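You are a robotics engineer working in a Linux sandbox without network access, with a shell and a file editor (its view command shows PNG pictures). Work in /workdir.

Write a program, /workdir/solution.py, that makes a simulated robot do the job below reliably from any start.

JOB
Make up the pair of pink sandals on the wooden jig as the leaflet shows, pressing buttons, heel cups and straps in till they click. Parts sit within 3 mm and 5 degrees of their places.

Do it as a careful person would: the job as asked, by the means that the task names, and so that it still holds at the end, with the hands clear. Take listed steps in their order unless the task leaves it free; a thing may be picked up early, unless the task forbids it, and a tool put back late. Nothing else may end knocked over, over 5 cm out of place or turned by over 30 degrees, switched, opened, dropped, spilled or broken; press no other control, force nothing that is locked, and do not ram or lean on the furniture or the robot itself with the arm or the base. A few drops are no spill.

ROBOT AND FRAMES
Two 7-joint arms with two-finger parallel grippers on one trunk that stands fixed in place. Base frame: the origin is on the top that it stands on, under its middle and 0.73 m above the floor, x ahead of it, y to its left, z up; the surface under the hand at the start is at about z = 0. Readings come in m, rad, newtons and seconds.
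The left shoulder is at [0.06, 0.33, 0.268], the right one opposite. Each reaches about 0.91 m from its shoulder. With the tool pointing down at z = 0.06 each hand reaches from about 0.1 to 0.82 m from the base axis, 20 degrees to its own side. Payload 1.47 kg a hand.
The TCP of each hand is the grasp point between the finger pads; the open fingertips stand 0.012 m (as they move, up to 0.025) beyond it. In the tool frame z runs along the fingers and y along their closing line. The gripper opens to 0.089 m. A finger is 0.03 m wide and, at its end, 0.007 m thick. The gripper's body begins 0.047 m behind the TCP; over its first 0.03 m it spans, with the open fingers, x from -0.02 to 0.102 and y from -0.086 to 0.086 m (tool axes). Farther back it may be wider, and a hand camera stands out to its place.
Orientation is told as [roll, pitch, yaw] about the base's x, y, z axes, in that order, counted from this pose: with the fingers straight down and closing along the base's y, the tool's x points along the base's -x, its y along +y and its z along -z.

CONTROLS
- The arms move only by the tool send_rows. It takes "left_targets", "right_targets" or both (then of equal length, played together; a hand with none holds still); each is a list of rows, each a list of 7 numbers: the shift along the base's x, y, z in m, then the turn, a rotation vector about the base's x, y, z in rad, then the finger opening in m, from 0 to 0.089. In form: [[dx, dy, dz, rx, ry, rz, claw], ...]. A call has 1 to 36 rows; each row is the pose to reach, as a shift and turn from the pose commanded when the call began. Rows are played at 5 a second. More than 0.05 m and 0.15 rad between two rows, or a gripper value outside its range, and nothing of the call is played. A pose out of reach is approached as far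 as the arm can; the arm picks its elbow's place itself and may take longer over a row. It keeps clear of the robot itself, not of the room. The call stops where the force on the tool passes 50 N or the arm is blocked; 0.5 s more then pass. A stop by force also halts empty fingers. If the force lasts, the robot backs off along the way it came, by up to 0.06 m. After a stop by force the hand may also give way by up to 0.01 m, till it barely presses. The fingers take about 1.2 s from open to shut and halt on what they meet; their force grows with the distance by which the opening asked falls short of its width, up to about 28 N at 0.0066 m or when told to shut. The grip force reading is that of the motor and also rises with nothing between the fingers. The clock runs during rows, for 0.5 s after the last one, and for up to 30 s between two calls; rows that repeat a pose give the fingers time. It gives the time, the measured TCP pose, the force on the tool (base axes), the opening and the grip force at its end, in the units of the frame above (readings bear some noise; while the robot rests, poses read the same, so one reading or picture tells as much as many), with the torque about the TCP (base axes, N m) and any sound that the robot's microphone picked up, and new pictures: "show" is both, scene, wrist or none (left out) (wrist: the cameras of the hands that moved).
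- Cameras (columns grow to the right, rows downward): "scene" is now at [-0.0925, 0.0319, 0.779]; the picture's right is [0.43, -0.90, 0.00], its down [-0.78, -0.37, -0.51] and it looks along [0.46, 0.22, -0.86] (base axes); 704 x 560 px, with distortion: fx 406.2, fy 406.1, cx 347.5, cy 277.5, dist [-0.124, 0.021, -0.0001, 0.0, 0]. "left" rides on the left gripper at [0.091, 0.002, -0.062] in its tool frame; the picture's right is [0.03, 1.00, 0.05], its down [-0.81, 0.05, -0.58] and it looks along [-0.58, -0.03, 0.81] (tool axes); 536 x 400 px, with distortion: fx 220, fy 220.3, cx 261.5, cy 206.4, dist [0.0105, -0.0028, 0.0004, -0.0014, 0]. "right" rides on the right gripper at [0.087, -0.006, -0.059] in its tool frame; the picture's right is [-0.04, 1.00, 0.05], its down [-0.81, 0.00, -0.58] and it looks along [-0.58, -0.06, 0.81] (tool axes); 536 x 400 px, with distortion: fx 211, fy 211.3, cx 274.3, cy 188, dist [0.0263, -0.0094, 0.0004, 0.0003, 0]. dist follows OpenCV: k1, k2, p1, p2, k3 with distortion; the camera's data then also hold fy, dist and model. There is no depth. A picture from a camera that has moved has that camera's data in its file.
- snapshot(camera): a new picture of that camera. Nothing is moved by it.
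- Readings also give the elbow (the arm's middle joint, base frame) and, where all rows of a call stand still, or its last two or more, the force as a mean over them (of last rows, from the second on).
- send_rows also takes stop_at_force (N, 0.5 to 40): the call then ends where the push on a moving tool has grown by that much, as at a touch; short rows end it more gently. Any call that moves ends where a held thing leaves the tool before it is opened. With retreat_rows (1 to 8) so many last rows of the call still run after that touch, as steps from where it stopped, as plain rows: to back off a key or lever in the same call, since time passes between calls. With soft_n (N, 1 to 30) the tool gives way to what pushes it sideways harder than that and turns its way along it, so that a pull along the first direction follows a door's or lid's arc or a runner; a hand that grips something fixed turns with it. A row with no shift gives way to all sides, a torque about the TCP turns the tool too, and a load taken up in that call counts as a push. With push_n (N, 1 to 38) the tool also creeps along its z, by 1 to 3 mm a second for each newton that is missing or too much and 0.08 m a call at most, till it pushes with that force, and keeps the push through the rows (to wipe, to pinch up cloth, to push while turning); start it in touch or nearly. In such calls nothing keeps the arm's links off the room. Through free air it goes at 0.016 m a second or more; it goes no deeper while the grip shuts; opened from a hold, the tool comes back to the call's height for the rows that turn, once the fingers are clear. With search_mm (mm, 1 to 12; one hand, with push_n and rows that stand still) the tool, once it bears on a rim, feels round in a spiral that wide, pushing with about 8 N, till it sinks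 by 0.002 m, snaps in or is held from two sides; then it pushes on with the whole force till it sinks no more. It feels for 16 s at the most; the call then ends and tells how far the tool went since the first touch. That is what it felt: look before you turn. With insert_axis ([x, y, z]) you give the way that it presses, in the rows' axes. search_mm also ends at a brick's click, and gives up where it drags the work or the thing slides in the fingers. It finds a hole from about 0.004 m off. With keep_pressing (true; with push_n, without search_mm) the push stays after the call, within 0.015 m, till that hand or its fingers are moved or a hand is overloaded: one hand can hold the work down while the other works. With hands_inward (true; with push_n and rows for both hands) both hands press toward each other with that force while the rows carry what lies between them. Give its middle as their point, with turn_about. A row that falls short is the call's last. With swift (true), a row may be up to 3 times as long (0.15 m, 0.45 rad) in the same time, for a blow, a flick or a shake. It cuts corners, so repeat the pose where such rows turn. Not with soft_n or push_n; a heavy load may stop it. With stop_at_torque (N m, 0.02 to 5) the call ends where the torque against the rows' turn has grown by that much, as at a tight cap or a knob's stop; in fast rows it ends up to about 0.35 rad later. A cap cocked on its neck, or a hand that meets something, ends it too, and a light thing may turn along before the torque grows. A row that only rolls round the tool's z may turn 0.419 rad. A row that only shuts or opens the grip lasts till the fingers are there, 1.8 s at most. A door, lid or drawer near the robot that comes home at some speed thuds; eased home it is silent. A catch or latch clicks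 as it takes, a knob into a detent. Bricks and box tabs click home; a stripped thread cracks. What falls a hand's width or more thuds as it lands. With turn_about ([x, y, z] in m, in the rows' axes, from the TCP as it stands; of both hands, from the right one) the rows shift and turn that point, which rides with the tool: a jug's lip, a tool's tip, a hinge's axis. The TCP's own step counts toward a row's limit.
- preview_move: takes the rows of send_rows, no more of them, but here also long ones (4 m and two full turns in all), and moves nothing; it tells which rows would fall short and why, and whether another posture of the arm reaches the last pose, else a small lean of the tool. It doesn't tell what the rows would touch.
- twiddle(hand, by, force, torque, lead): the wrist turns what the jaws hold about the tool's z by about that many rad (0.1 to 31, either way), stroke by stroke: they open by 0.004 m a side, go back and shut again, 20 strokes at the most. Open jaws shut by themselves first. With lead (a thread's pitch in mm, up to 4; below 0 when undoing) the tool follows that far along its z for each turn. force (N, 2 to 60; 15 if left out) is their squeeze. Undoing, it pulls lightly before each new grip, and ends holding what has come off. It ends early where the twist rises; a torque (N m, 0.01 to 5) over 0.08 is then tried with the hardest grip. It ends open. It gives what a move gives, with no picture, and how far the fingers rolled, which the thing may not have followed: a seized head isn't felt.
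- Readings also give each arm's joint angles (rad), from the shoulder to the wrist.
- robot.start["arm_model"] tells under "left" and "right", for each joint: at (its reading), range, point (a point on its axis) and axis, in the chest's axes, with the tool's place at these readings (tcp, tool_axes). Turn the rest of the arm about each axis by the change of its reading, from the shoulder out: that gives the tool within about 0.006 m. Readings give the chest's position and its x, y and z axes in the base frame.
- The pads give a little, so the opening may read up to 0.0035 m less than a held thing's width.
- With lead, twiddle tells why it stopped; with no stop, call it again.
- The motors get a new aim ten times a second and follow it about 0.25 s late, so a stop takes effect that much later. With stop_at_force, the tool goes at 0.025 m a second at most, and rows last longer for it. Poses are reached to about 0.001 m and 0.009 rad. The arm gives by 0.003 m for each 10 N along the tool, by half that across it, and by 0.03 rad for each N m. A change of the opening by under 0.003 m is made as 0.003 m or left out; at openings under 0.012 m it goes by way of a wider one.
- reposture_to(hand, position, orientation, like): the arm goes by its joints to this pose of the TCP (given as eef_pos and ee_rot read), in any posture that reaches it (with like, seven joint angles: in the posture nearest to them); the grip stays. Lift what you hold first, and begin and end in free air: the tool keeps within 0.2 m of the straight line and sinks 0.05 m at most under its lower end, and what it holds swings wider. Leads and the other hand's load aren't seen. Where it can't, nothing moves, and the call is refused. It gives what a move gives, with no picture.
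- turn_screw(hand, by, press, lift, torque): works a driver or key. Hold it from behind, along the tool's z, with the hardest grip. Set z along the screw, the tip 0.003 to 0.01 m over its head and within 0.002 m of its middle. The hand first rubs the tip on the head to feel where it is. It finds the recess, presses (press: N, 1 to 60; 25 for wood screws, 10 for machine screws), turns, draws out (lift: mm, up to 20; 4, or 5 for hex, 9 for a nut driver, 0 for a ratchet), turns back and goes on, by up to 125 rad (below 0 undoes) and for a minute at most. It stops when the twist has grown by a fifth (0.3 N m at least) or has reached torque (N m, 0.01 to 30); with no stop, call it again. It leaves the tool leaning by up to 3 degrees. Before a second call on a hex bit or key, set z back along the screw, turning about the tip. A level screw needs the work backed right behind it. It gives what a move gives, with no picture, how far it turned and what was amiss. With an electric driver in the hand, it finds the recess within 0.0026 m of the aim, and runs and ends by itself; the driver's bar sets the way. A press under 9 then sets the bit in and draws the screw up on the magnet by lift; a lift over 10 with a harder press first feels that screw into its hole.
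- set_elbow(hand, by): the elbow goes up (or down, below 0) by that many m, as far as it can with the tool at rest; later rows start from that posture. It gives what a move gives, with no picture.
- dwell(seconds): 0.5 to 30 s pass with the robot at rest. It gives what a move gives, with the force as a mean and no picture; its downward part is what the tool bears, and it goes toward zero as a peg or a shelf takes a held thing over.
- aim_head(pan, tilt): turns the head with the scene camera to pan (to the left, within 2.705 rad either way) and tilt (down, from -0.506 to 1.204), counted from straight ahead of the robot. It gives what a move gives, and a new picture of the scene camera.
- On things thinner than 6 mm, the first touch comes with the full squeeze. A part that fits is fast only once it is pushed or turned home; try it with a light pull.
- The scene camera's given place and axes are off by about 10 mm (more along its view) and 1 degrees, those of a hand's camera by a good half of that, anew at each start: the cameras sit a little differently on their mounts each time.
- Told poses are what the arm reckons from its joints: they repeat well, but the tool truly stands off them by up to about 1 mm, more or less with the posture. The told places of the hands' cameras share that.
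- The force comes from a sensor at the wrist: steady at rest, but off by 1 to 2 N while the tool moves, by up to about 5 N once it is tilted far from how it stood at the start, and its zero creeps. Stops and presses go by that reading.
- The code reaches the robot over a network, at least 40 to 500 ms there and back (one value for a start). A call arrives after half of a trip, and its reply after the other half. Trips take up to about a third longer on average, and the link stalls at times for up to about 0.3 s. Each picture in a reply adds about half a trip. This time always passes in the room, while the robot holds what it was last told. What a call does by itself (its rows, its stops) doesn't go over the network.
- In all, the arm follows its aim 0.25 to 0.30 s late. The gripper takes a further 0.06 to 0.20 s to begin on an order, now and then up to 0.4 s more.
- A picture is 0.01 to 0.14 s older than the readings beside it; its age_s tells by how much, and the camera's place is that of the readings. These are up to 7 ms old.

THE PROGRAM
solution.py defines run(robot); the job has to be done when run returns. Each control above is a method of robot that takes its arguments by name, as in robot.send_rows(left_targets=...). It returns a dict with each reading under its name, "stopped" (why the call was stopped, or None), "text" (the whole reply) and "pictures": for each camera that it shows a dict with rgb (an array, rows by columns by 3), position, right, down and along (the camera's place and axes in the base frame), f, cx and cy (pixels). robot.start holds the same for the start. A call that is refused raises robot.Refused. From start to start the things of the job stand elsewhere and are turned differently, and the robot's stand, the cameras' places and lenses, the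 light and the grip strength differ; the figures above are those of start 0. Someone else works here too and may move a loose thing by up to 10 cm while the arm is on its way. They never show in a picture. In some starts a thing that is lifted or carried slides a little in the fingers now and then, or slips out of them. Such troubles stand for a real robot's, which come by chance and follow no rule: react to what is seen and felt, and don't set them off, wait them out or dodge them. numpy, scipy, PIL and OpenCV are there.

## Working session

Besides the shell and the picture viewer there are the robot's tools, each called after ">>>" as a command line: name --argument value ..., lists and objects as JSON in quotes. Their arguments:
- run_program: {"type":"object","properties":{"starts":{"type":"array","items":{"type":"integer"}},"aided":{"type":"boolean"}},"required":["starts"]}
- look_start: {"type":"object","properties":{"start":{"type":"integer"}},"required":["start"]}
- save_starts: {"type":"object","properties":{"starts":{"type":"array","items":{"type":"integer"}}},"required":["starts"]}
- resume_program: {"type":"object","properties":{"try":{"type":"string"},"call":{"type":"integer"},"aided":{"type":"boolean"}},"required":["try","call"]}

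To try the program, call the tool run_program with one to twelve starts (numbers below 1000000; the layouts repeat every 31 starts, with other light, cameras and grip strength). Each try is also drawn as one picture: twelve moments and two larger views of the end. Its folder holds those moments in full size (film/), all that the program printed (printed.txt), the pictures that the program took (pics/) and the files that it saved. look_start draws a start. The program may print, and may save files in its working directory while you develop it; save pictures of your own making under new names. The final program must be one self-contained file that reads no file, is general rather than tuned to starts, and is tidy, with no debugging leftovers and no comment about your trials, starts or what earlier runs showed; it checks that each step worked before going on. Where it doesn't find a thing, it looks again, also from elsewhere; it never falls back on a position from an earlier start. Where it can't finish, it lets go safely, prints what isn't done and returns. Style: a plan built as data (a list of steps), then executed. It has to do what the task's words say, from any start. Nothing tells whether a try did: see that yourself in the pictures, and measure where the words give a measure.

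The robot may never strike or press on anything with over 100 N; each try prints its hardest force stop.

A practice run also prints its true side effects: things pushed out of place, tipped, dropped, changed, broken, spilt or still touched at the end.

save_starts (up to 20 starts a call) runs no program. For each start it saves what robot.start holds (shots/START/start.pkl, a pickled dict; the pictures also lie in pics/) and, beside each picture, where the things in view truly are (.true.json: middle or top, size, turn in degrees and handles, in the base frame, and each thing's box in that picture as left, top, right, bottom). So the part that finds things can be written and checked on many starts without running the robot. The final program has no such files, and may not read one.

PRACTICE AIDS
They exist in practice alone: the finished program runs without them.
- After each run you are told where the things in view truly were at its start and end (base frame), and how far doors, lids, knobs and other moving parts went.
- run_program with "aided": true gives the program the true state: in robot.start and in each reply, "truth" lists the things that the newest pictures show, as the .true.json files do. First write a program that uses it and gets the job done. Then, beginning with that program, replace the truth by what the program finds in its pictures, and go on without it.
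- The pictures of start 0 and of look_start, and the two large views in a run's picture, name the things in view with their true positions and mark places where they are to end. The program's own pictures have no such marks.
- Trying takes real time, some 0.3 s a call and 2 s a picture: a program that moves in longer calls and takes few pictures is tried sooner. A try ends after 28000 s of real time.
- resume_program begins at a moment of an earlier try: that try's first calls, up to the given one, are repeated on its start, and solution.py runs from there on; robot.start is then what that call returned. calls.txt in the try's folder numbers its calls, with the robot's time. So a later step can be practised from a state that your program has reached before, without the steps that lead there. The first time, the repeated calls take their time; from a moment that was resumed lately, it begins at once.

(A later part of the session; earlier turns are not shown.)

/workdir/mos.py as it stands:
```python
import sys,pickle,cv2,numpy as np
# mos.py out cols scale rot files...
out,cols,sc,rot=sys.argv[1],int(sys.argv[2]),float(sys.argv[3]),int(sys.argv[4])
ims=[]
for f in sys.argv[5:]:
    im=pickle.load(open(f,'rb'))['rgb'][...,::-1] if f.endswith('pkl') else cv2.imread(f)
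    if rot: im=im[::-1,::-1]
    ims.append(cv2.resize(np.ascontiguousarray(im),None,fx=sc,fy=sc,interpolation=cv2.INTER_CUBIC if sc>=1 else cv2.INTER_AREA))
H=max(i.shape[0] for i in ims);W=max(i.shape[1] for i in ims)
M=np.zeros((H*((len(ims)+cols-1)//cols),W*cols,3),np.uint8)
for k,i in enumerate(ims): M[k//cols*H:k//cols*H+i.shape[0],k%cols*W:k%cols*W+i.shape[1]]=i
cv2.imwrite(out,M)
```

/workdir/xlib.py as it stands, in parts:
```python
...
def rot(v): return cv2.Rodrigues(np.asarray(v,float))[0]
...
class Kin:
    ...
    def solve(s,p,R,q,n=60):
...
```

>>> run_program --starts '[28,1,14]' --aided true

```text
start 28: the program ran to its end; ended at 132 s after 82 calls; force stops 0; side effects: none; picture: runs/005_start28/film.png
truly, at the start (base frame, m): left black outsole middle [0.389, 0.482, 0.015], turned 9.0 degrees; left cork midsole middle [0.417, 0.595, 0.003], turned -22.0 degrees; left cream footbed middle [0.489, 0.717, 0.0], turned -90.0 degrees; right black outsole middle [0.361, 0.122, 0.015], turned -18.0 degrees; right cork midsole middle [0.347, 0.018, 0.003], turned -15.0 degrees; right cream footbed middle [0.239, -0.081, 0.0], turned -27.0 degrees; teal cushion button middle [0.266, 0.314, 0.001], turned -49.0 degrees; teal cushion button middle [0.211, 0.129, 0.001], turned 147.0 degrees; pink heel cup middle [0.723, 0.535, 0.017], turned -15.0 degrees; pink buckle strap middle [0.711, 0.644, 0.006], turned 158.0 degrees; pink flower strap middle [0.611, 0.654, 0.022], turned -9.0 degrees; teal cushion button middle [0.17, 0.25, 0.001], turned -22.0 degrees; teal cushion button middle [0.242, 0.281, 0.001], turned 15.0 degrees; pink heel cup middle [0.626, 0.005, 0.017], turned 132.0 degrees; pink buckle strap middle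 [0.328, 0.327, 0.006], turned 78.0 degrees; pink flower strap middle [0.11, 0.175, 0.006], turned 66.0 degrees
truly, at the end (base frame, m): left black outsole middle [0.389, 0.482, 0.015], turned 9.0 degrees; left cork midsole middle [0.413, 0.593, 0.003], turned -23.0 degrees; left cream footbed middle [0.489, 0.717, 0.0], turned -90.0 degrees; right black outsole middle [0.361, 0.122, 0.015], turned -18.0 degrees; right cork midsole middle [0.347, 0.018, 0.003], turned -15.0 degrees; right cream footbed middle [0.239, -0.081, 0.0], turned -27.0 degrees; teal cushion button middle [0.266, 0.314, 0.001], turned -49.0 degrees; teal cushion button middle [0.211, 0.129, 0.001], turned 147.0 degrees; pink heel cup middle [0.723, 0.535, 0.017], turned -15.0 degrees; pink buckle strap middle [0.711, 0.644, 0.006], turned 158.0 degrees; pink flower strap middle [0.611, 0.654, 0.022], turned -9.0 degrees; teal cushion button middle [0.17, 0.25, 0.001], turned -22.0 degrees; teal cushion button middle [0.242, 0.281, 0.001], turned 15.0 degrees; pink heel cup middle [0.626, 0.005, 0.017], turned 132.0 degrees; pink buckle strap middle [0.328, 0.327, 0.006], turned 78.0 degrees; pink flower strap middle [0.11, 0.175, 0.006], turned 66.0 degrees
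2.0 [-0.2 -0.4  0.3] [ 0.001 -0.    -0.005] dq [-0.    0.    0.01 -0.   -0.    0.   -0.  ] None
repo 5 [0.436 0.324 0.134] dt 2.1 [ 0.4  0.1 -0.7] [ 0.002  0.004 -0.002] dq [ 0.    0.01 -0.   -0.01 -0.    0.   -0.  ] None
repo 6 [0.377 0.312 0.136] dt 2.3 [-0.3  0.4  0.4] [-0.     0.001  0.004] dq [-0. -0.  0. -0. -0.  0.  0.] None
repo 7 [0.441 0.31  0.1  ] dt 2.5 [ 0.2 -0.1  0. ] [ 0.002 -0.001  0.001] dq [-0.    0.    0.01 -0.   -0.    0.    0.  ] None
repo 8 [0.376 0.517 0.11 ] dt 1.7 [-0.4  0.1 -0.5] [-0.003  0.003  0.002] dq [-0.02  0.    0.02 -0.   -0.    0.    0.  ] None
repo 9 [0.399 0.471 0.11 ] dt 5.4 [0.1 0.2 0. ] [-0.002 -0.001 -0.003] dq [-0.02 -0.    0.01 -0.    0.01 -0.   -0.01] None
repo 10 [0.354 0.468 0.11 ] dt 4.5 [ 0.2 -0.2 -0.1] [-0.001 -0.002  0.002] dq [ 0.    0.   -0.   -0.    0.02 -0.   -0.01] None
repo 11 [0.424 0.632 0.11 ] dt 2.7 [-0.4 -0.2 -0.3] [-0.004 -0.004 -0.003] dq [ 0.01  0.   -0.01  0.    0.01  0.   -0.01] None
repo 12 [0.42  0.581 0.11 ] dt 4.9 [-0.   0.4 -0.2] [-0.001  0.    -0.003] dq [ 0.12  0.   -0.12  0.    0.01  0.   -0.01] None
repo 13 [0.38  0.601 0.11 ] dt 4.1 [-0.1 -0.4 -0.2] [-0.002  0.005 -0.002] dq [ 0.17  0.   -0.17 -0.   -0.01 -0.    0.01] None
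unreach left cream footbed
repo 14 [0.477 0.709 0.11 ] dt 2.4 [-0.5 -0.2  0.2] [0.002 0.002 0.002] dq [ 0.01  0.   -0.02 -0.    0.    0.    0.  ] None
repo 15 [0.481 0.753 0.11 ] dt 2.9 [-0.4  0.3  0.1] [-0.001 -0.004 -0.001] dq [-0. -0.  0.  0.  0. -0. -0.] None
repo 16 [0.329 0.364 0.11 ] dt 3.3 [-0.1  0.2  0.1] [ 0.002 -0.002 -0.002] dq [-0.03 -0.    0.04  0.    0.    0.   -0.01] None
repo 17 [0.327 0.357 0.11 ] dt 1.9 [0.3 0.1 0. ] [-0.002 -0.002 -0.   ] dq [ 0.02  0.   -0.02 -0.   -0.01 -0.    0.01] None
repo 18 [0.301 0.342 0.11 ] dt 2.2 [-0.3  0.2 -0.4] [ 0.    -0.002 -0.002] dq [ 0. -0. -0.  0. -0. -0.  0.] None
repo 19 [0.302 0.311 0.11 ] dt 2.2 [ 0.  -0.3 -0.2] [ 0.002  0.    -0.001] dq [-0.    0.    0.01 -0.    0.   -0.    0.  ] None
repo 20 [0.327 0.29  0.11 ] dt 3.3 [ 0.7 -0.2 -0.4] [ 0.005  0.001 -0.005] dq [ 0.    0.01  0.   -0.   -0.    0.    0.  ] None
repo 21 [0.329 0.297 0.11 ] dt 2.1 [ 0.6 -0.1 -0.2] [0.002 0.002 0.   ] dq [-0.02  0.    0.02 -0.    0.01 -0.   -0.01] None
repo 22 [0.355 0.312 0.11 ] dt 2.1 [ 0.2 -0.   0. ] [ 0.001 -0.005  0.002] dq [-0.03 -0.    0.04  0.    0.02 -0.01 -0.01] None
repo 23 [0.354 0.343 0.11 ] dt 6.9 [ 0.1 -0.2 -0.1] [-0.003  0.003  0.003] dq [ 0.03  0.   -0.03 -0.   -0.02  0.    0.01] None
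time 83.32088279724121

start 1: the program ran to its end; ended at 145 s after 82 calls; force stops 0; side effects: none; picture: runs/005_start1/film.png
truly, at the start (base frame, m): left black outsole middle [0.365, 0.506, 0.016], turned -3.0 degrees; left cork midsole middle [0.256, -0.053, 0.003], turned -176.0 degrees; left cream footbed middle [0.459, 0.723, 0.001], turned -17.0 degrees; right black outsole middle [0.291, 0.192, 0.016], turned -11.0 degrees; right cork midsole middle [0.346, 0.08, 0.003], turned -3.0 degrees; right cream footbed middle [0.433, 0.602, 0.001], turned 141.0 degrees; teal cushion button middle [0.27, 0.397, 0.001], turned 48.0 degrees; teal cushion button middle [0.19, 0.251, 0.001], turned 32.0 degrees; pink heel cup middle [0.564, 0.503, 0.023], turned -9.0 degrees; pink buckle strap middle [0.646, 0.606, 0.024], turned 14.0 degrees; pink flower strap middle [0.6, 0.681, 0.023], turned -9.0 degrees; teal cushion button middle [0.178, 0.131, 0.001], turned -163.0 degrees; teal cushion button middle [0.293, 0.44, 0.001], turned 129.0 degrees; pink heel cup middle [0.262, 0.287, 0.018], turned 168.0 degrees; pink buckle strap middle [0.641, 0.033, 0.006], turned 33.0 degrees; pink flower strap middle [0.622, -0.081, 0.007], turned 141.0 degrees
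truly, at the end (base frame, m): left black outsole middle [0.365, 0.506, 0.016], turned -3.0 degrees; left cork midsole middle [0.256, -0.053, 0.003], turned -176.0 degrees; left cream footbed middle [0.459, 0.723, 0.001], turned -17.0 degrees; right black outsole middle [0.291, 0.192, 0.016], turned -11.0 degrees; right cork midsole middle [0.346, 0.08, 0.003], turned -3.0 degrees; right cream footbed middle [0.433, 0.602, 0.001], turned 141.0 degrees; teal cushion button middle [0.27, 0.397, 0.001], turned 48.0 degrees; teal cushion button middle [0.19, 0.251, 0.001], turned 32.0 degrees; pink heel cup middle [0.564, 0.503, 0.023], turned -9.0 degrees; pink buckle strap middle [0.646, 0.606, 0.024], turned 14.0 degrees; pink flower strap middle [0.6, 0.681, 0.023], turned -9.0 degrees; teal cushion button middle [0.178, 0.131, 0.001], turned -163.0 degrees; teal cushion button middle [0.293, 0.44, 0.001], turned 129.0 degrees; pink heel cup middle [0.262, 0.287, 0.018], turned 168.0 degrees; pink buckle strap middle [0.641, 0.033, 0.006], turned 33.0 degrees; pink flower strap middle [0.622, -0.081, 0.007], turned 141.0 degrees
2 -0.006] dq [ 0.03  0.   -0.03 -0.   -0.01  0.    0.01] None
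repo 5 [0.397 0.38  0.143] dt 2.2 [ 0.2  0.1 -0.4] [-0.003 -0.001 -0.004] dq [ 0.02 -0.   -0.03 -0.    0.   -0.   -0.01] None
repo 6 [0.335 0.365 0.15 ] dt 8.0 [0.1 0.2 0.1] [-0.003 -0.    -0.004] dq [-0.03  0.    0.03 -0.    0.02  0.   -0.02] None
repo 7 [0.405 0.361 0.1  ] dt 2.5 [-0.1  0.2  0.2] [-0.003  0.     0.001] dq [-0.01 -0.    0.01 -0.   -0.    0.   -0.  ] None
repo 8 [0.358 0.554 0.11 ] dt 7.4 [-0.2  0.2  0.2] [ 0.002 -0.002  0.001] dq [ 0.02 -0.   -0.02  0.    0.   -0.   -0.  ] None
repo 9 [0.375 0.488 0.11 ] dt 5.1 [ 0.4  0.4 -0.4] [ 0.002  0.003 -0.004] dq [-0.05  0.    0.06 -0.    0.01  0.   -0.01] None
repo 10 [0.317 0.497 0.11 ] dt 3.9 [-0.4 -0.5  0.4] [-0.    -0.002 -0.   ] dq [ 0.03 -0.01 -0.03  0.01 -0.02 -0.01  0.02] None
repo 11 [0.464 0.771 0.11 ] dt 4.2 [-1.  -1.   0.2] [ 0.006 -0.002  0.005] dq [-0.01  0.08  0.07 -0.15 -0.06  0.06  0.03] None
repo 12 [0.465 0.703 0.11 ] dt 4.7 [ 0.4 -0.  -0.2] [0.001 0.005 0.   ] dq [ 0.05  0.   -0.05 -0.    0.02  0.   -0.01] None
repo 13 [0.41  0.726 0.11 ] dt 3.7 [-0.1  0.5 -0.4] [-0.001  0.002  0.004] dq [-0.01  0.    0.01 -0.   -0.   -0.    0.01] None
repo 14 [0.455 0.645 0.11 ] dt 2.3 [ 0.4 -0.7  0.2] [-0.003  0.    -0.004] dq [-0.01  0.    0.02 -0.   -0.01  0.    0.  ] None
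repo 15 [0.431 0.581 0.11 ] dt 4.6 [ 0.2 -0.4 -0.3] [ 0.    -0.003  0.001] dq [ 0.07 -0.   -0.07  0.    0.01 -0.   -0.01] None
repo 16 [0.389 0.623 0.11 ] dt 3.7 [-0.3  0.2  0.4] [ 0.002 -0.002  0.002] dq [ 0.08 -0.   -0.08  0.    0.01  0.   -0.01] None
unreach pink heel cup
repo 17 [0.228 0.285 0.11 ] dt 3.4 [-0.3 -0.2  0. ] [ 0.004 -0.001 -0.003] dq [-0.   -0.    0.01  0.    0.    0.    0.  ] None
repo 18 [0.247 0.256 0.11 ] dt 2.1 [-0.2  0.2 -0.3] [0.002 0.002 0.001] dq [-0.02  0.    0.02 -0.    0.02  0.   -0.01] None
repo 19 [0.281 0.259 0.11 ] dt 2.3 [0.1 0.1 0. ] [0.001 0.002 0.001] dq [-0.02  0.    0.03 -0.    0.03  0.   -0.02] None
repo 20 [0.31  0.285 0.11 ] dt 2.2 [ 0.1 -0.1 -0.3] [-0.002  0.001 -0.003] dq [ 0.03  0.01 -0.03  0.   -0.01 -0.    0.01] None
repo 21 [0.296 0.289 0.11 ] dt 2.0 [ 0.  -0.1 -0.3] [-0.002 -0.001 -0.001] dq [-0.   -0.    0.01  0.    0.01  0.   -0.01] None
repo 22 [0.277 0.318 0.11 ] dt 6.1 [ 0.3 -0.2  0.3] [-0.003  0.002 -0.002] dq [-0.    0.01  0.   -0.    0.01 -0.   -0.01] None
repo 23 [0.243 0.315 0.11 ] dt 2.0 [-0.6 -0.2  0.2] [-0.001  0.003 -0.002] dq [ 0.01 -0.   -0.02 -0.   -0.01  0.01  0.01] None
time 89.62504625320435

start 14: the program ran to its end; ended at 94 s after 56 calls; force stops 0; side effects: none; picture: runs/005_start14/film.png
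truly, at the start (base frame, m): left black outsole middle [0.196, 0.169, 0.011], turned 12.0 degrees; left cork midsole middle [0.279, 0.322, 0.0], turned -1.0 degrees; left cream footbed middle [0.208, 0.464, -0.002], turned -83.0 degrees; right black outsole middle [0.343, -0.171, 0.011], turned 8.0 degrees; right cork midsole middle [0.14, -0.192, 0.0], turned 23.0 degrees; right cream footbed middle [0.358, -0.357, -0.002], turned 14.0 degrees; teal cushion button middle [0.316, -0.256, -0.002], turned 81.0 degrees; teal cushion button middle [0.207, -0.015, -0.002], turned -95.0 degrees; pink heel cup middle [0.53, 0.365, 0.013], turned 164.0 degrees; pink buckle strap middle [0.413, 0.329, 0.022], turned 8.0 degrees; pink flower strap middle [0.3, 0.42, 0.003], turned -158.0 degrees; teal cushion button middle [0.14, -0.096, -0.002], turned 76.0 degrees; teal cushion button middle [0.252, -0.081, -0.002], turned 117.0 degrees; pink heel cup middle [0.473, -0.14, 0.017], turned 8.0 degrees; pink buckle strap middle [0.64, -0.263, 0.002], turned 25.0 degrees; pink flower strap middle [0.403, -0.255, 0.003], turned -123.0 degrees
truly, at the end (base frame, m): left black outsole middle [0.196, 0.169, 0.011], turned 12.0 degrees; left cork midsole middle [0.279, 0.322, 0.0], turned -1.0 degrees; left cream footbed middle [0.208, 0.464, -0.002], turned -83.0 degrees; right black outsole middle [0.343, -0.171, 0.011], turned 8.0 degrees; right cork midsole middle [0.14, -0.192, 0.0], turned 23.0 degrees; right cream footbed middle [0.358, -0.357, -0.002], turned 14.0 degrees; teal cushion button middle [0.316, -0.256, -0.002], turned 81.0 degrees; teal cushion button middle [0.207, -0.015, -0.002], turned -95.0 degrees; pink heel cup middle [0.53, 0.365, 0.013],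 turned 164.0 degrees; pink buckle strap middle [0.413, 0.329, 0.022], turned 8.0 degrees; pink flower strap middle [0.3, 0.42, 0.003], turned -158.0 degrees; teal cushion button middle [0.14, -0.096, -0.002], turned 76.0 degrees; teal cushion button middle [0.252, -0.081, -0.002], turned 117.0 degrees; pink heel cup middle [0.473, -0.14, 0.017], turned 8.0 degrees; pink buckle strap middle [0.64, -0.263, 0.002], turned 25.0 degrees; pink flower strap middle [0.403, -0.255, 0.003], turned -123.0 degrees
repo 0 [ 0.25 -0.55  0.35] dt 6.6 [ 0.2 -0.2 -0.3] [-0.003  0.003  0.001] dq [-0. -0.  0.  0. -0. -0. -0.] None
repo 0 [0.273 0.015 0.212] dt 2.1 [0.2 0.3 0.1] [ 0.    -0.003 -0.   ] dq [-0.02 -0.    0.02  0.   -0.   -0.    0.  ] None
repo 1 [0.301 0.009 0.195] dt 8.2 [0.5 0.1 0.6] [-0.001 -0.     0.002] dq [-0.07 -0.01  0.08 -0.   -0.01  0.    0.01] None
repo 2 [ 0.285 -0.039  0.211] dt 2.1 [ 0.2 -0.2  0.2] [0.003 0.003 0.001] dq [ 0.02  0.   -0.02 -0.01  0.01  0.   -0.01] None
repo 3 [ 0.229 -0.007  0.181] dt 1.9 [-0.6  0.4 -0. ] [-0.002 -0.001 -0.   ] dq [-0.01 -0.    0.01  0.   -0.   -0.    0.  ] None
repo 4 [0.274 0.031 0.211] dt 3.8 [ 0.1 -0.1 -0.1] [ 0.001  0.001 -0.   ] dq [ 0. -0. -0. -0. -0. -0.  0.] None
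repo 5 [ 0.29  -0.005  0.195] dt 2.5 [ 0.4 -0.3 -0. ] [ 0.001 -0.     0.002] dq [-0.  0.  0. -0. -0. -0.  0.] None
repo 6 [0.335 0.018 0.131] dt 2.2 [-0.6  0.   0.1] [ 0.001  0.003 -0.002] dq [-0.04  0.    0.04 -0.   -0.01 -0.    0.01] None
repo 7 [0.275 0.004 0.135] dt 1.6 [-0.1  0.2 -0.1] [-0.002 -0.001 -0.002] dq [-0.03 -0.    0.03  0.    0.   -0.   -0.01] None
repo 8 [0.34  0.004 0.1  ] dt 1.7 [0.3 0.1 0.6] [ 0.003  0.003 -0.   ] dq [-0.03  0.    0.03 -0.   -0.01  0.    0.01] None
repo 9 [0.247 0.473 0.11 ] dt 7.0 [ 0.2  0.2 -0.2] [-0.004  0.002 -0.001] dq [ 0.03  0.   -0.03 -0.   -0.    0.   -0.  ] None
unreach left cream footbed
repo 10 [0.198 0.503 0.11 ] dt 7.3 [ 0.2  0.  -0.3] [ 0.003 -0.003  0.002] dq [ 0.06 -0.   -0.06  0.   -0.01 -0.01  0.01] None
unreach pink flower strap
repo 11 [0.272 0.404 0.11 ] dt 4.1 [-0.5  0.2  0. ] [-0.     0.001  0.002] dq [-0. -0. -0.  0.  0.  0.  0.] None
repo 12 [0.3   0.388 0.11 ] dt 2.1 [ 0.2 -0.4 -0.1] [ 0.004 -0.001  0.   ] dq [-0.   -0.    0.01  0.    0.    0.    0.  ] None
repo 13 [0.328 0.404 0.11 ] dt 2.0 [0.1 0.3 0.4] [0.002 0.002 0.   ] dq [-0.02 -0.    0.02  0.    0.01  0.   -0.01] None
repo 14 [0.336 0.439 0.11 ] dt 6.5 [ 0.  -0.2 -0.1] [-0.005  0.001 -0.002] dq [ 0.05 -0.02 -0.05 -0.    0.02 -0.   -0.02] None
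repo 15 [0.328 0.436 0.11 ] dt 2.5 [-0.  -0.4 -0.3] [-0.001 -0.002 -0.   ] dq [ 0.01 -0.   -0.01  0.   -0.   -0.    0.  ] None
repo 16 [0.3   0.452 0.11 ] dt 1.9 [-0.   0.1 -0.4] [ 0.004 -0.001 -0.   ] dq [-0.02 -0.    0.03  0.    0.02 -0.   -0.01] None
repo 17 [0.272 0.436 0.11 ] dt 2.1 [ 0.3 -0.1  0.1] [-0.    -0.001  0.002] dq [-0.02 -0.    0.02  0.    0.02 -0.   -0.01] None
time 60.88676166534424
```

```bash
cd /workdir; ls runs; cut -c1-200 runs/*_start28/printed.txt; tail -n 3 runs/00[5-9]*_start1*/printed.txt
```

```text
002_start1
004_start0
005_start1
005_start14
005_start28
repo 0 [ 0.25 -0.55  0.35] dt 6.4 [-0.4 -0.5  0.1] [-0.002  0.003 -0.002] dq [-0.03 -0.    0.02 -0.    0.01  0.   -0.01] None
repo 0 [0.377 0.325 0.214] dt 2.0 [-0.2 -0.3 -0.3] [0.001 0.002 0.003] dq [-0.03  0.    0.03 -0.    0.01 -0.   -0.  ] None
repo 1 [0.409 0.317 0.197] dt 1.9 [ 0.5  0.2 -0.1] [-0.003 -0.001 -0.002] dq [-0.08 -0.    0.08  0.    0.01 -0.01 -0.02] None
repo 2 [0.397 0.265 0.213] dt 2.0 [-0.1 -0.3  0. ] [ 0.     0.002 -0.005] dq [-0.03 -0.    0.03  0.    0.01 -0.01 -0.01] None
unreach jig
repo 3 [0.377 0.328 0.213] dt 5.7 [-0.3  0.2 -0.1] [-0.001  0.004  0.003] dq [-0.02  0.    0.02 -0.    0.01  0.01 -0.  ] None
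repo 4 [0.39  0.298 0.197] dt 2.0 [-0.2 -0.4  0.3] [ 0.001 -0.    -0.005] dq [-0.    0.    0.01 -0.   -0.    0.   -0.  ] None
repo 5 [0.436 0.324 0.134] dt 2.1 [ 0.4  0.1 -0.7] [ 0.002  0.004 -0.002] dq [ 0.    0.01 -0.   -0.01 -0.    0.   -0.  ] None
repo 6 [0.377 0.312 0.136] dt 2.3 [-0.3  0.4  0.4] [-0.     0.001  0.004] dq [-0. -0.  0. -0. -0.  0.  0.] None
repo 7 [0.441 0.31  0.1  ] dt 2.5 [ 0.2 -0.1  0. ] [ 0.002 -0.001  0.001] dq [-0.    0.    0.01 -0.   -0.    0.    0.  ] None
repo 8 [0.376 0.517 0.11 ] dt 1.7 [-0.4  0.1 -0.5] [-0.003  0.003  0.002] dq [-0.02  0.    0.02 -0.   -0.    0.    0.  ] None
repo 9 [0.399 0.471 0.11 ] dt 5.4 [0.1 0.2 0. ] [-0.002 -0.001 -0.003] dq [-0.02 -0.    0.01 -0.    0.01 -0.   -0.01] None
repo 10 [0.354 0.468 0.11 ] dt 4.5 [ 0.2 -0.2 -0.1] [-0.001 -0.002  0.002] dq [ 0.    0.   -0.   -0.    0.02 -0.   -0.01] None
repo 11 [0.424 0.632 0.11 ] dt 2.7 [-0.4 -0.2 -0.3] [-0.004 -0.004 -0.003] dq [ 0.01  0.   -0.01  0.    0.01  0.   -0.01] None
repo 12 [0.42  0.581 0.11 ] dt 4.9 [-0.   0.4 -0.2] [-0.001  0.    -0.003] dq [ 0.12  0.   -0.12  0.    0.01  0.   -0.01] None
repo 13 [0.38  0.601 0.11 ] dt 4.1 [-0.1 -0.4 -0.2] [-0.002  0.005 -0.002] dq [ 0.17  0.   -0.17 -0.   -0.01 -0.    0.01] None
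unreach left cream footbed
repo 14 [0.477 0.709 0.11 ] dt 2.4 [-0.5 -0.2  0.2] [0.002 0.002 0.002] dq [ 0.01  0.   -0.02 -0.    0.    0.    0.  ] None
repo 15 [0.481 0.753 0.11 ] dt 2.9 [-0.4  0.3  0.1] [-0.001 -0.004 -0.001] dq [-0. -0.  0.  0.  0. -0. -0.] None
repo 16 [0.329 0.364 0.11 ] dt 3.3 [-0.1  0.2  0.1] [ 0.002 -0.002 -0.002] dq [-0.03 -0.    0.04  0.    0.    0.   -0.01] None
repo 17 [0.327 0.357 0.11 ] dt 1.9 [0.3 0.1 0. ] [-0.002 -0.002 -0.   ] dq [ 0.02  0.   -0.02 -0.   -0.01 -0.    0.01] None
repo 18 [0.301 0.342 0.11 ] dt 2.2 [-0.3  0.2 -0.4] [ 0.    -0.002 -0.002] dq [ 0. -0. -0.  0. -0. -0.  0.] None
repo 19 [0.302 0.311 0.11 ] dt 2.2 [ 0.  -0.3 -0.2] [ 0.002  0.    -0.001] dq [-0.    0.    0.01 -0.    0.   -0.    0.  ] None
repo 20 [0.327 0.29  0.11 ] dt 3.3 [ 0.7 -0.2 -0.4] [ 0.005  0.001 -0.005] dq [ 0.    0.01  0.   -0.   -0.    0.    0.  ] None
repo 21 [0.329 0.297 0.11 ] dt 2.1 [ 0.6 -0.1 -0.2] [0.002 0.002 0.   ] dq [-0.02  0.    0.02 -0.    0.01 -0.   -0.01] None
repo 22 [0.355 0.312 0.11 ] dt 2.1 [ 0.2 -0.   0. ] [ 0.001 -0.005  0.002] dq [-0.03 -0.    0.04  0.    0.02 -0.01 -0.01] None
repo 23 [0.354 0.343 0.11 ] dt 6.9 [ 0.1 -0.2 -0.1] [-0.003  0.003  0.003] dq [ 0.03  0.   -0.03 -0.   -0.02  0.    0.01] None
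time 83.32088279724121
==> runs/005_start1/printed.txt <==
repo 22 [0.277 0.318 0.11 ] dt 6.1 [ 0.3 -0.2  0.3] [-0.003  0.002 -0.002] dq [-0.    0.01  0.   -0.    0.01 -0.   -0.01] None
repo 23 [0.243 0.315 0.11 ] dt 2.0 [-0.6 -0.2  0.2] [-0.001  0.003 -0.002] dq [ 0.01 -0.   -0.02 -0.   -0.01  0.01  0.01] None
time 89.62504625320435

==> runs/005_start14/printed.txt <==
repo 16 [0.3   0.452 0.11 ] dt 1.9 [-0.   0.1 -0.4] [ 0.004 -0.001 -0.   ] dq [-0.02 -0.    0.03  0.    0.02 -0.   -0.01] None
repo 17 [0.272 0.436 0.11 ] dt 2.1 [ 0.3 -0.1  0.1] [-0.    -0.001  0.002] dq [-0.02 -0.    0.02  0.    0.02 -0.   -0.01] None
time 60.88676166534424
```

```bash
cd /workdir
cat > ba.py <<'E'
import numpy as np,cv2,pickle,glob,sys
from scipy.optimize import least_squares
from xlib import rot,rvec
def load(d): return [pickle.load(open(f,'rb')) for f in sorted(glob.glob(d+'/p*.pkl'))]
def Kmat(p): return np.array([[p['f'],0,p['cx']],[0,p['fy'],p['cy']],[0,0,1]])
def Rc(p):
    U,_,V=np.linalg.svd(np.c_[p['right'],p['down'],p['along']]); return U@V
def feats(p):
    g=cv2.cvtColor(p['rgb'],cv2.COLOR_RGB2GRAY)
    k,d=cv2.SIFT_create(nfeatures=900,contrastThreshold=.012,enable_precise_upscale=True).detectAndCompute(g,None)
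    uv=np.array([a.pt for a in k]); n=cv2.undistortPoints(uv[:,None],Kmat(p),p['dist'])[:,0]
    return np.c_[n,np.ones(len(n))],np.sqrt(d/d.sum(1,keepdims=True))
def tracks(P):
    F=[feats(p) for p in P]; R=[Rc(p) for p in P]; par={}
    def find(a):
        while par.setdefault(a,a)!=a: a=par[a]
        return a
    for i in range(len(P)):
        for j in range(i):
            S=F[i][1]@F[j][1].T; b=S.argmax(1); a=np.arange(len(b)); s2=np.partition(S,-2,1)[:,-2]
            ok=(S.argmax(0)[b]==a)&((1-S[a,b])<.6*(1-s2)); a,b=a[ok],b[ok]
            u=F[i][0][a]@R[i].T; v=F[j][0][b]@R[j].T; t=P[j]['position']-P[i]['position']
            n=np.cross(u,v); nn=(n*n).sum(1); d1=(np.cross(t,v)*n).sum(1)/nn; d2=(np.cross(t,u)*n).sum(1)/nn
            X=P[i]['position']+u*d1[:,None]
            ok=(abs(n@t)/np.sqrt(nn)<.02)&(d1>.05)&(d2>.05)&(d1<.7)&(np.linalg.norm(F[i][0][a]-F[j][0][b],axis=1)>.02)&(X[:,2]>-.06)
            for x,y in zip(a[ok],b[ok]): par[find((i,x))]=find((j,y))
    G={}
    for a in list(par): G.setdefault(find(a),[]).append(a)
    G=[g for g in G.values() if len(g)>=3 and len({a[0] for a in g})==len(g)]
    vi=np.array([a[0] for g in G for a in g]); ti=np.array([k for k,g in enumerate(G) for a in g]); n=np.array([F[a[0]][0][a[1]] for g in G for a in g])
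    return vi,ti,n
def ba(P,vi,ti,n,intr=False,free=False):
    R0=np.array([Rc(p) for p in P]); C0=np.array([p['position'] for p in P]); w=np.ones(len(vi)); T=ti.max()+1; dep=np.ones(len(vi))*.3; N=len(P)
    def res(x,full=False):
        R=R0@rot(x[3:6]); C=C0+R0@x[:3]; m=n.copy()
        if free:
            e=x[9:].reshape(-1,6); C=C+e[:,:3]; R=np.array([rot(a) for a in e[:,3:]])@R
        if intr: m[:,:2]=m[:,:2]*(1+x[6])+x[7:9]
        d=np.einsum('nij,nj->ni',R[vi],m); d/=np.linalg.norm(d,axis=1)[:,None]
        A=(np.eye(3)-d[:,:,None]*d[:,None])*((w/dep)**2)[:,None,None]; M=np.zeros((T,3,3)); b=np.zeros((T,3))
        np.add.at(M,ti,A); np.add.at(b,ti,np.einsum('nij,nj->ni',A,C[vi])); X=np.linalg.solve(M+1e-9*np.eye(3),b[...,None])[...,0]
        c=np.einsum('nji,nj->ni',R[vi],X[ti]-C[vi]); z=np.maximum(c[:,2:],.03); r=(c[:,:2]/z-m[:,:2])*P[0]['f']
        if full: return r,X,z[:,0]
        return np.r_[(r*w[:,None]).ravel(),x[:9]*10,(x[9:].reshape(-1,6)*[600,600,600,300,300,300]).ravel()]
    x=np.zeros(9+6*N*free)
    for s in(8,4,2,1,.6,.5,.5):
        r,X,dep=res(x,True); w=1/np.sqrt(1+(r*r).sum(1)/s**2); x=least_squares(res,x,max_nfev=3,x_scale=1e-3).x
    r,X,_=res(x,True)
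    return x,np.median(np.linalg.norm(r,axis=1)),X
if __name__=='__main__':
    np.set_printoptions(suppress=True,precision=2,linewidth=160)
    for d in sys.argv[1:]:
        P=[p for p in load(d) if p['hand']=='left']
        for sub,intr,free in[(P[:8],0,0),(P[8:],0,0),(P,0,0),(P,1,0),(P,1,1)]:
            t=tracks(sub); x,m,X=ba(sub,*t,intr,free); print(d,len(sub),len(X),len(t[0]),x[:9]*1000,'med %.2f'%m, (x[9:].reshape(-1,6).std(0)*1000 if free else ''))
E
time python3 ba.py runs/005_start28 runs/005_start1 runs/005_start14
```

```text
runs/005_start28 8 304 1187 [ 7.51 -4.1  16.91 10.18 -6.13 16.65  0.    0.    0.  ] med 0.31 
runs/005_start28 16 291 1009 [  6.96  -7.09  21.78  -1.66  -0.17 -11.27   0.     0.     0.  ] med 1.10 
runs/005_start28 24 739 3005 [ 6.91 -5.37 18.71  5.63 -5.18 -1.85  0.    0.    0.  ] med 0.71 
runs/005_start28 24 739 3005 [  6.68  -5.5   17.48   7.31  -3.86  -1.52 -11.29   0.07   2.73] med 0.61 
runs/005_start28 24 739 3005 [  5.89  -5.21  18.16   8.58  -1.99   0.86 -11.28   2.54   0.96] med 0.20 [0.71 0.54 0.4  0.73 0.93 3.27]
runs/005_start1 8 337 1292 [ 0.16  1.94  6.03  9.01 18.65  4.24  0.    0.    0.  ] med 0.27 
runs/005_start1 16 64 216 [-0.47  1.95  4.32 10.26 19.74  1.83  0.    0.    0.  ] med 0.28 
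runs/005_start1 24 464 1841 [-0.39  1.73  5.01  8.5  19.97  2.7   0.    0.    0.  ] med 0.32 
runs/005_start1 24 464 1841 [-0.7   1.32  4.81  9.43 18.97  2.9  -1.62  2.8   3.  ] med 0.30 
runs/005_start1 24 464 1841 [-0.78  1.49  4.31  9.05 19.77  2.91 -4.95  2.59  1.37] med 0.21 [0.18 0.21 0.35 0.43 0.39 0.62]
runs/005_start14 8 336 1247 [ 6.28  0.32 -9.88  7.23  0.97  3.02  0.    0.    0.  ] med 0.22 
runs/005_start14 10 124 437 [  5.51   0.1  -10.18   6.96   2.88   1.46   0.     0.     0.  ] med 0.18 
runs/005_start14 18 533 2039 [ 5.74 -0.04 -9.72  6.42  2.13  0.25  0.    0.    0.  ] med 0.24 
runs/005_start14 18 533 2039 [ 5.5  -0.23 -9.63  7.18  1.37  0.04  0.4   2.39  1.94] med 0.22 
runs/005_start14 18 533 2039 [  5.32   0.01 -10.27   7.18   1.84   0.51  -2.09   2.6    1.09] med 0.16 [0.12 0.13 0.18 0.3  0.41 0.61]
real	0m26.586s
user	0m44.027s
sys	0m2.145s
```

```bash
cd /workdir; cat > t1.py <<'E'
from ba import *
np.set_printoptions(suppress=True,precision=2,linewidth=160)
P=load('runs/005_start28'); t=tracks(P); x,m,X=ba(P,*t,1,1)
for i,(p,e) in enumerate(zip(P,x[9:].reshape(-1,6))): print(i,(t[0]==i).sum(),e*1000,np.array(p['q']),p['age_s'])
E
OMP_NUM_THREADS=1 python3 t1.py; python3 mos.py v/a.jpg 3 1.2 1 runs/005_start28/p0{07,12,14,16,17,18,19,22,23}.pkl
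```

```text
0 268 [-0.47  0.04 -0.35 -0.98  0.47 -1.64] [ 0.04 -0.29  0.03  2.35 -0.07  1.33  2.88] 0.034
1 257 [-0.51 -0.31 -0.3  -1.52  1.03 -0.68] [ 0.12 -0.19  0.08  2.33 -0.26  1.25  2.4 ] 0.028
2 269 [-0.76 -0.61 -0.65  0.08  2.28 -0.91] [ 0.52 -0.43  0.03  2.59 -0.68  1.11  1.94] 0.021
3 181 [-0.44  0.41  0.2  -0.34 -0.52 -1.52] [-0.38 -0.64  0.02  2.75  0.72  1.06 -1.78] 0.031
4 186 [ 0.16 -0.55 -0.36  1.24  1.11 -0.43] [-0.09 -0.28  0.01  2.41  0.3   1.23 -2.32] 0.019
5 184 [ 0.22  0.15 -0.19 -1.1   1.67 -0.72] [-0.08  0.29 -0.    1.96  0.15  1.49 -2.93] 0.022
6 156 [-0.42  0.1  -0.51  0.7  -1.01 -0.45] [ 0.41 -0.34 -0.36  2.63 -0.14  0.92 -2.97] 0.035
7 70 [-0.51  0.39 -0.32  0.7   1.89  0.11] [-0.4   0.47  0.48  1.95 -0.16  1.38 -2.96] 0.024
8 18 [-0.57 -0.4   0.1  -0.3   0.33  0.17] [-0.81  0.33  0.03  2.31  0.58  0.97 -2.65] 0.034
9 112 [-0.46 -0.93  0.15 -0.53 -0.53 -1.09] [-0.38 -0.04  0.01  2.63 -0.16  0.54  1.5 ] 0.044
10 332 [-0.87 -0.46  0.38  0.32  0.   -2.39] [-0.51 -0.2   0.16  2.86  2.27  0.18 -2.42] 0.034
11 203 [-1.14 -0.8   0.41 -1.87 -0.88 -7.99] [-0.8   0.76  0.    1.59  0.24  1.36 -2.87] 0.022
12 164 [ 1.52  0.91  0.58 -0.18 -1.38  6.64] [-0.58  0.17 -0.02  2.43 -0.1   0.48  0.68] 0.021
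13 218 [ 2.02  1.32  0.4   0.03 -0.39 11.13] [-0.74  0.17 -0.16  2.49  1.19  0.66 -2.31] 0.029
14 35 [ 0.27  0.06  0.75 -0.41  0.54  2.18] [-0.75  0.5  -0.01  1.92  0.11  0.66 -0.84] 0.046
15 101 [ 0.58  0.14  0.53  0.75 -0.27  1.3 ] [-0.94  1.17  0.    0.76  0.35  1.72 -2.54] 0.045
16 42 [ 0.35  0.81 -0.49 -0.05 -0.2   0.26] [-0.49  0.02  0.04  2.65  0.58  0.97 -2.69] 0.042
17 20 [-0.01 -0.2   0.58 -0.15 -0.25 -1.98] [-0.07 -0.3  -0.02  2.96 -0.13  0.47 -1.75] 0.019
18 21 [-0.38  0.41 -0.34 -0.44  0.12 -0.38] [-0.03 -0.38 -0.    3.   -0.07  0.56 -0.7 ] 0.03
19 27 [ 0.11 -0.35  0.08 -0.76  0.01 -0.1 ] [ 0.06 -0.37  0.01  3.    0.04  0.56  0.35] 0.021
20 62 [ 0.03 -0.31 -0.46  0.42  0.74  0.71] [ 0.51 -0.11  0.01  2.81 -0.81  0.84  2.56] 0.026
21 18 [ 0.25 -0.35 -0.35 -0.77 -0.3   0.3 ] [ 0.09 -0.29  0.02  2.94  0.12  0.5   1.36] 0.023
22 23 [ 0.57  0.39  0.03  0.41 -0.98  0.57] [ 0.02 -0.22  0.04  2.9   0.1   0.43  2.37] 0.05
23 38 [ 0.46  0.14  0.13  0.39 -0.76 -0.11] [-0.01 -0.23 -0.04  2.92 -0.06  0.41 -2.83] 0.047
```

View /workdir/v/a.jpg

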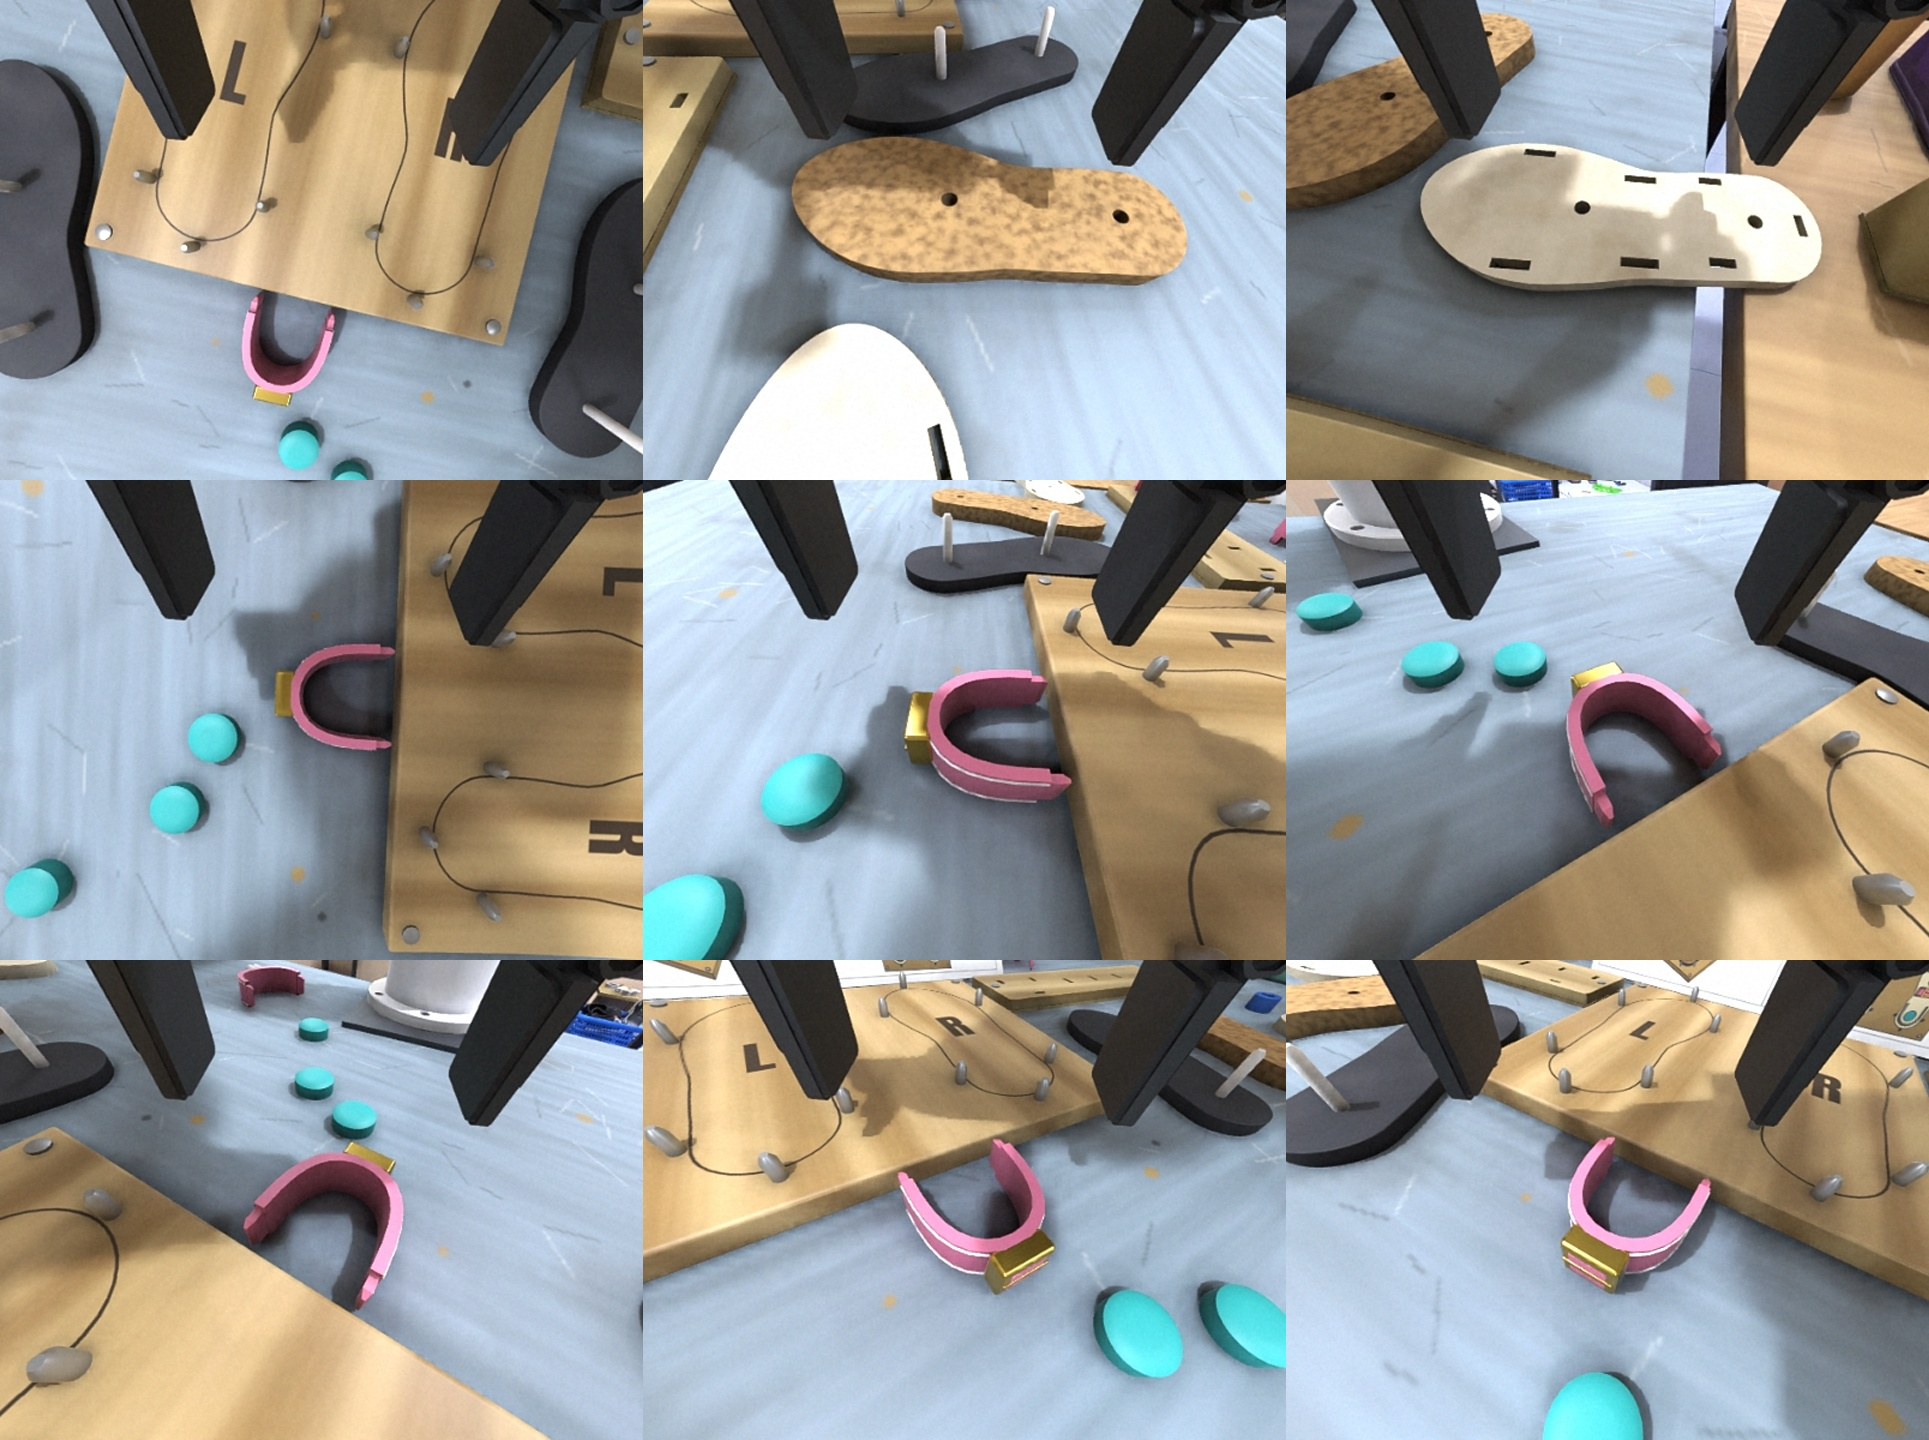

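```bash
cd /workdir; sed -i 's/x\[9:\]/x[12:]/g; s/np.zeros(9+6/np.zeros(12+6/; s/x\[:9\]\*10,/x[:12]*10,/; s/x\[:9\]\*1000/x[:12]*1000/' ba.py
python3 - <<'E'
s=open('/workdir/ba.py').read()
s=s.replace("        if intr: m[:,:2]=m[:,:2]*(1+x[6])+x[7:9]\n","        if intr: m[:,:2]=m[:,:2]*(1+x[6])+x[7:9]\n        if intr>1:\n            r2=(m[:,:2]**2).sum(1,keepdims=True); m[:,:2]*=1+x[9]*r2+x[10]*r2*r2; m[:,1]*=1+x[11]\n")
open('/workdir/ba.py','w').write(s)
E
cat > t1.py <<'E'
from ba import *
np.set_printoptions(suppress=True,precision=2,linewidth=160)
for s,skip in(('005_start28',range(12,16)),('005_start1',()),('005_start14',()),('004_start0',(14,))):
    A=[p for p in load('runs/'+s) if p['hand']=='left']; P=[p for i,p in enumerate(A) if i not in skip]; t=tracks(P)
    for intr,free in((0,0),(1,0),(2,0),(1,1),(2,1)):
        x,m,X=ba(P,*t,intr,free); print(s,x[:12]*1000,'%.3f'%m,x[12:].reshape(-1,6).std(0)*1000 if free else '')
        if (intr,free)==(1,1):
            e=iter(x[12:].reshape(-1,6)); out=[]
            for i,p in enumerate(A):
                d=np.zeros(6) if i in skip else next(e)
                K=Kmat(p); im=cv2.remap(p['rgb'],*cv2.initUndistortRectifyMap(K,p['dist'],None,K,p['rgb'].shape[1::-1],cv2.CV_32FC1),cv2.INTER_CUBIC,borderMode=cv2.BORDER_REPLICATE)
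                out.append(dict(rgb=im,K=K@np.linalg.inv([[1+x[6],0,x[7]],[0,1+x[6],x[8]],[0,0,1]]),R=rot(d[3:])@Rc(p)@rot(x[3:6]),C=p['position']+Rc(p)@x[:3]+d[:3],tag=p['tag'],tcp=p['tcp'],Rt=p['R'],w=p['w']))
            pickle.dump(out,open('cal_'+s[9:]+'.pkl','wb'))
            print('  mount',np.mean([o['Rt'].T@(o['C']-o['tcp']) for o in out],0)*1000)
E
OMP_NUM_THREADS=1 python3 t1.py
```

```text
005_start28 [ 6.91 -5.28 18.51  6.27 -5.38  1.25  0.    0.    0.    0.    0.    0.  ] 0.504 
005_start28 [  6.42  -5.33  17.52   7.69  -4.3    2.87 -13.25   1.58   1.54   0.     0.     0.  ] 0.405 
005_start28 [  6.41  -5.24  17.42   7.52  -3.91   2.98 -12.02   1.13   1.01  -0.22  -0.65   0.3 ] 0.398 
005_start28 [ 6.09 -4.88 18.15  9.34 -2.5   3.39 -6.01  1.56  1.26 -0.   -0.    0.  ] 0.196 [0.28 0.33 0.33 0.48 0.6  0.67]
  mount [ 81.97   0.55 -43.95]
005_start28 [ 6.09 -4.85 18.15  9.41 -2.36  3.51 -6.26  1.42  1.08  0.76 -0.86 -0.07] 0.195 [0.27 0.34 0.31 0.44 0.6  0.67]
005_start1 [-0.39  1.73  5.01  8.5  19.97  2.7   0.    0.    0.    0.    0.    0.  ] 0.324 
005_start1 [-0.7   1.32  4.81  9.43 18.97  2.9  -1.62  2.8   3.    0.    0.    0.  ] 0.295 
005_start1 [-0.69  1.32  4.78  9.52 19.01  2.88 -1.25  2.76  3.04 -0.08 -0.5  -0.49] 0.290 
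005_start1 [-0.78  1.49  4.31  9.05 19.77  2.91 -4.95  2.59  1.37 -0.   -0.    0.  ] 0.207 [0.18 0.21 0.35 0.43 0.39 0.62]
  mount [ 84.03  -5.26 -54.26]
005_start1 [-0.79  1.55  4.25  9.14 19.83  2.86 -4.74  2.6   1.17 -0.89  0.02  0.15] 0.206 [0.18 0.22 0.35 0.41 0.38 0.62]
005_start14 [ 5.74 -0.04 -9.72  6.42  2.13  0.25  0.    0.    0.    0.    0.    0.  ] 0.242 
005_start14 [ 5.5  -0.23 -9.63  7.18  1.37  0.04  0.4   2.39  1.94  0.    0.    0.  ] 0.221 
005_start14 [ 5.49 -0.25 -9.98  7.04  1.37  0.16 -0.01  2.43  1.81 -0.61 -0.26 -0.24] 0.216 
005_start14 [  5.32   0.01 -10.27   7.18   1.84   0.51  -2.09   2.6    1.09  -0.    -0.     0.  ] 0.161 [0.12 0.13 0.18 0.3  0.41 0.61]
  mount [ 95.63   2.44 -68.8 ]
005_start14 [  5.28   0.02 -10.48   7.3    1.82   0.51  -1.84   2.85   1.07  -2.04   0.26   0.04] 0.161 [0.12 0.15 0.18 0.32 0.39 0.61]
004_start0 [ 4.05 -1.06  3.57  3.38 -4.31  3.13  0.    0.    0.    0.    0.    0.  ] 0.218 
004_start0 [ 4.   -1.22  3.48  5.41 -4.34  3.12 -0.43  0.51  2.92  0.    0.    0.  ] 0.215 
004_start0 [ 4.   -1.12  3.37  5.24 -4.42  3.17 -0.21  0.55  2.02  0.1  -0.03 -1.28] 0.213 
004_start0 [  4.62  -0.25   1.44   2.95  -4.21   3.55 -10.35   1.01  -2.04  -0.    -0.    -0.  ] 0.180 [0.26 0.27 0.29 0.41 0.28 0.35]
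  mount [ 90.72   6.47 -60.65]
004_start0 [ 4.3  -0.22  1.17  2.41 -4.4   3.53 -9.95  0.91 -2.71 -1.33  0.49 -1.9 ] 0.181 [0.27 0.26 0.28 0.42 0.29 0.33]
```

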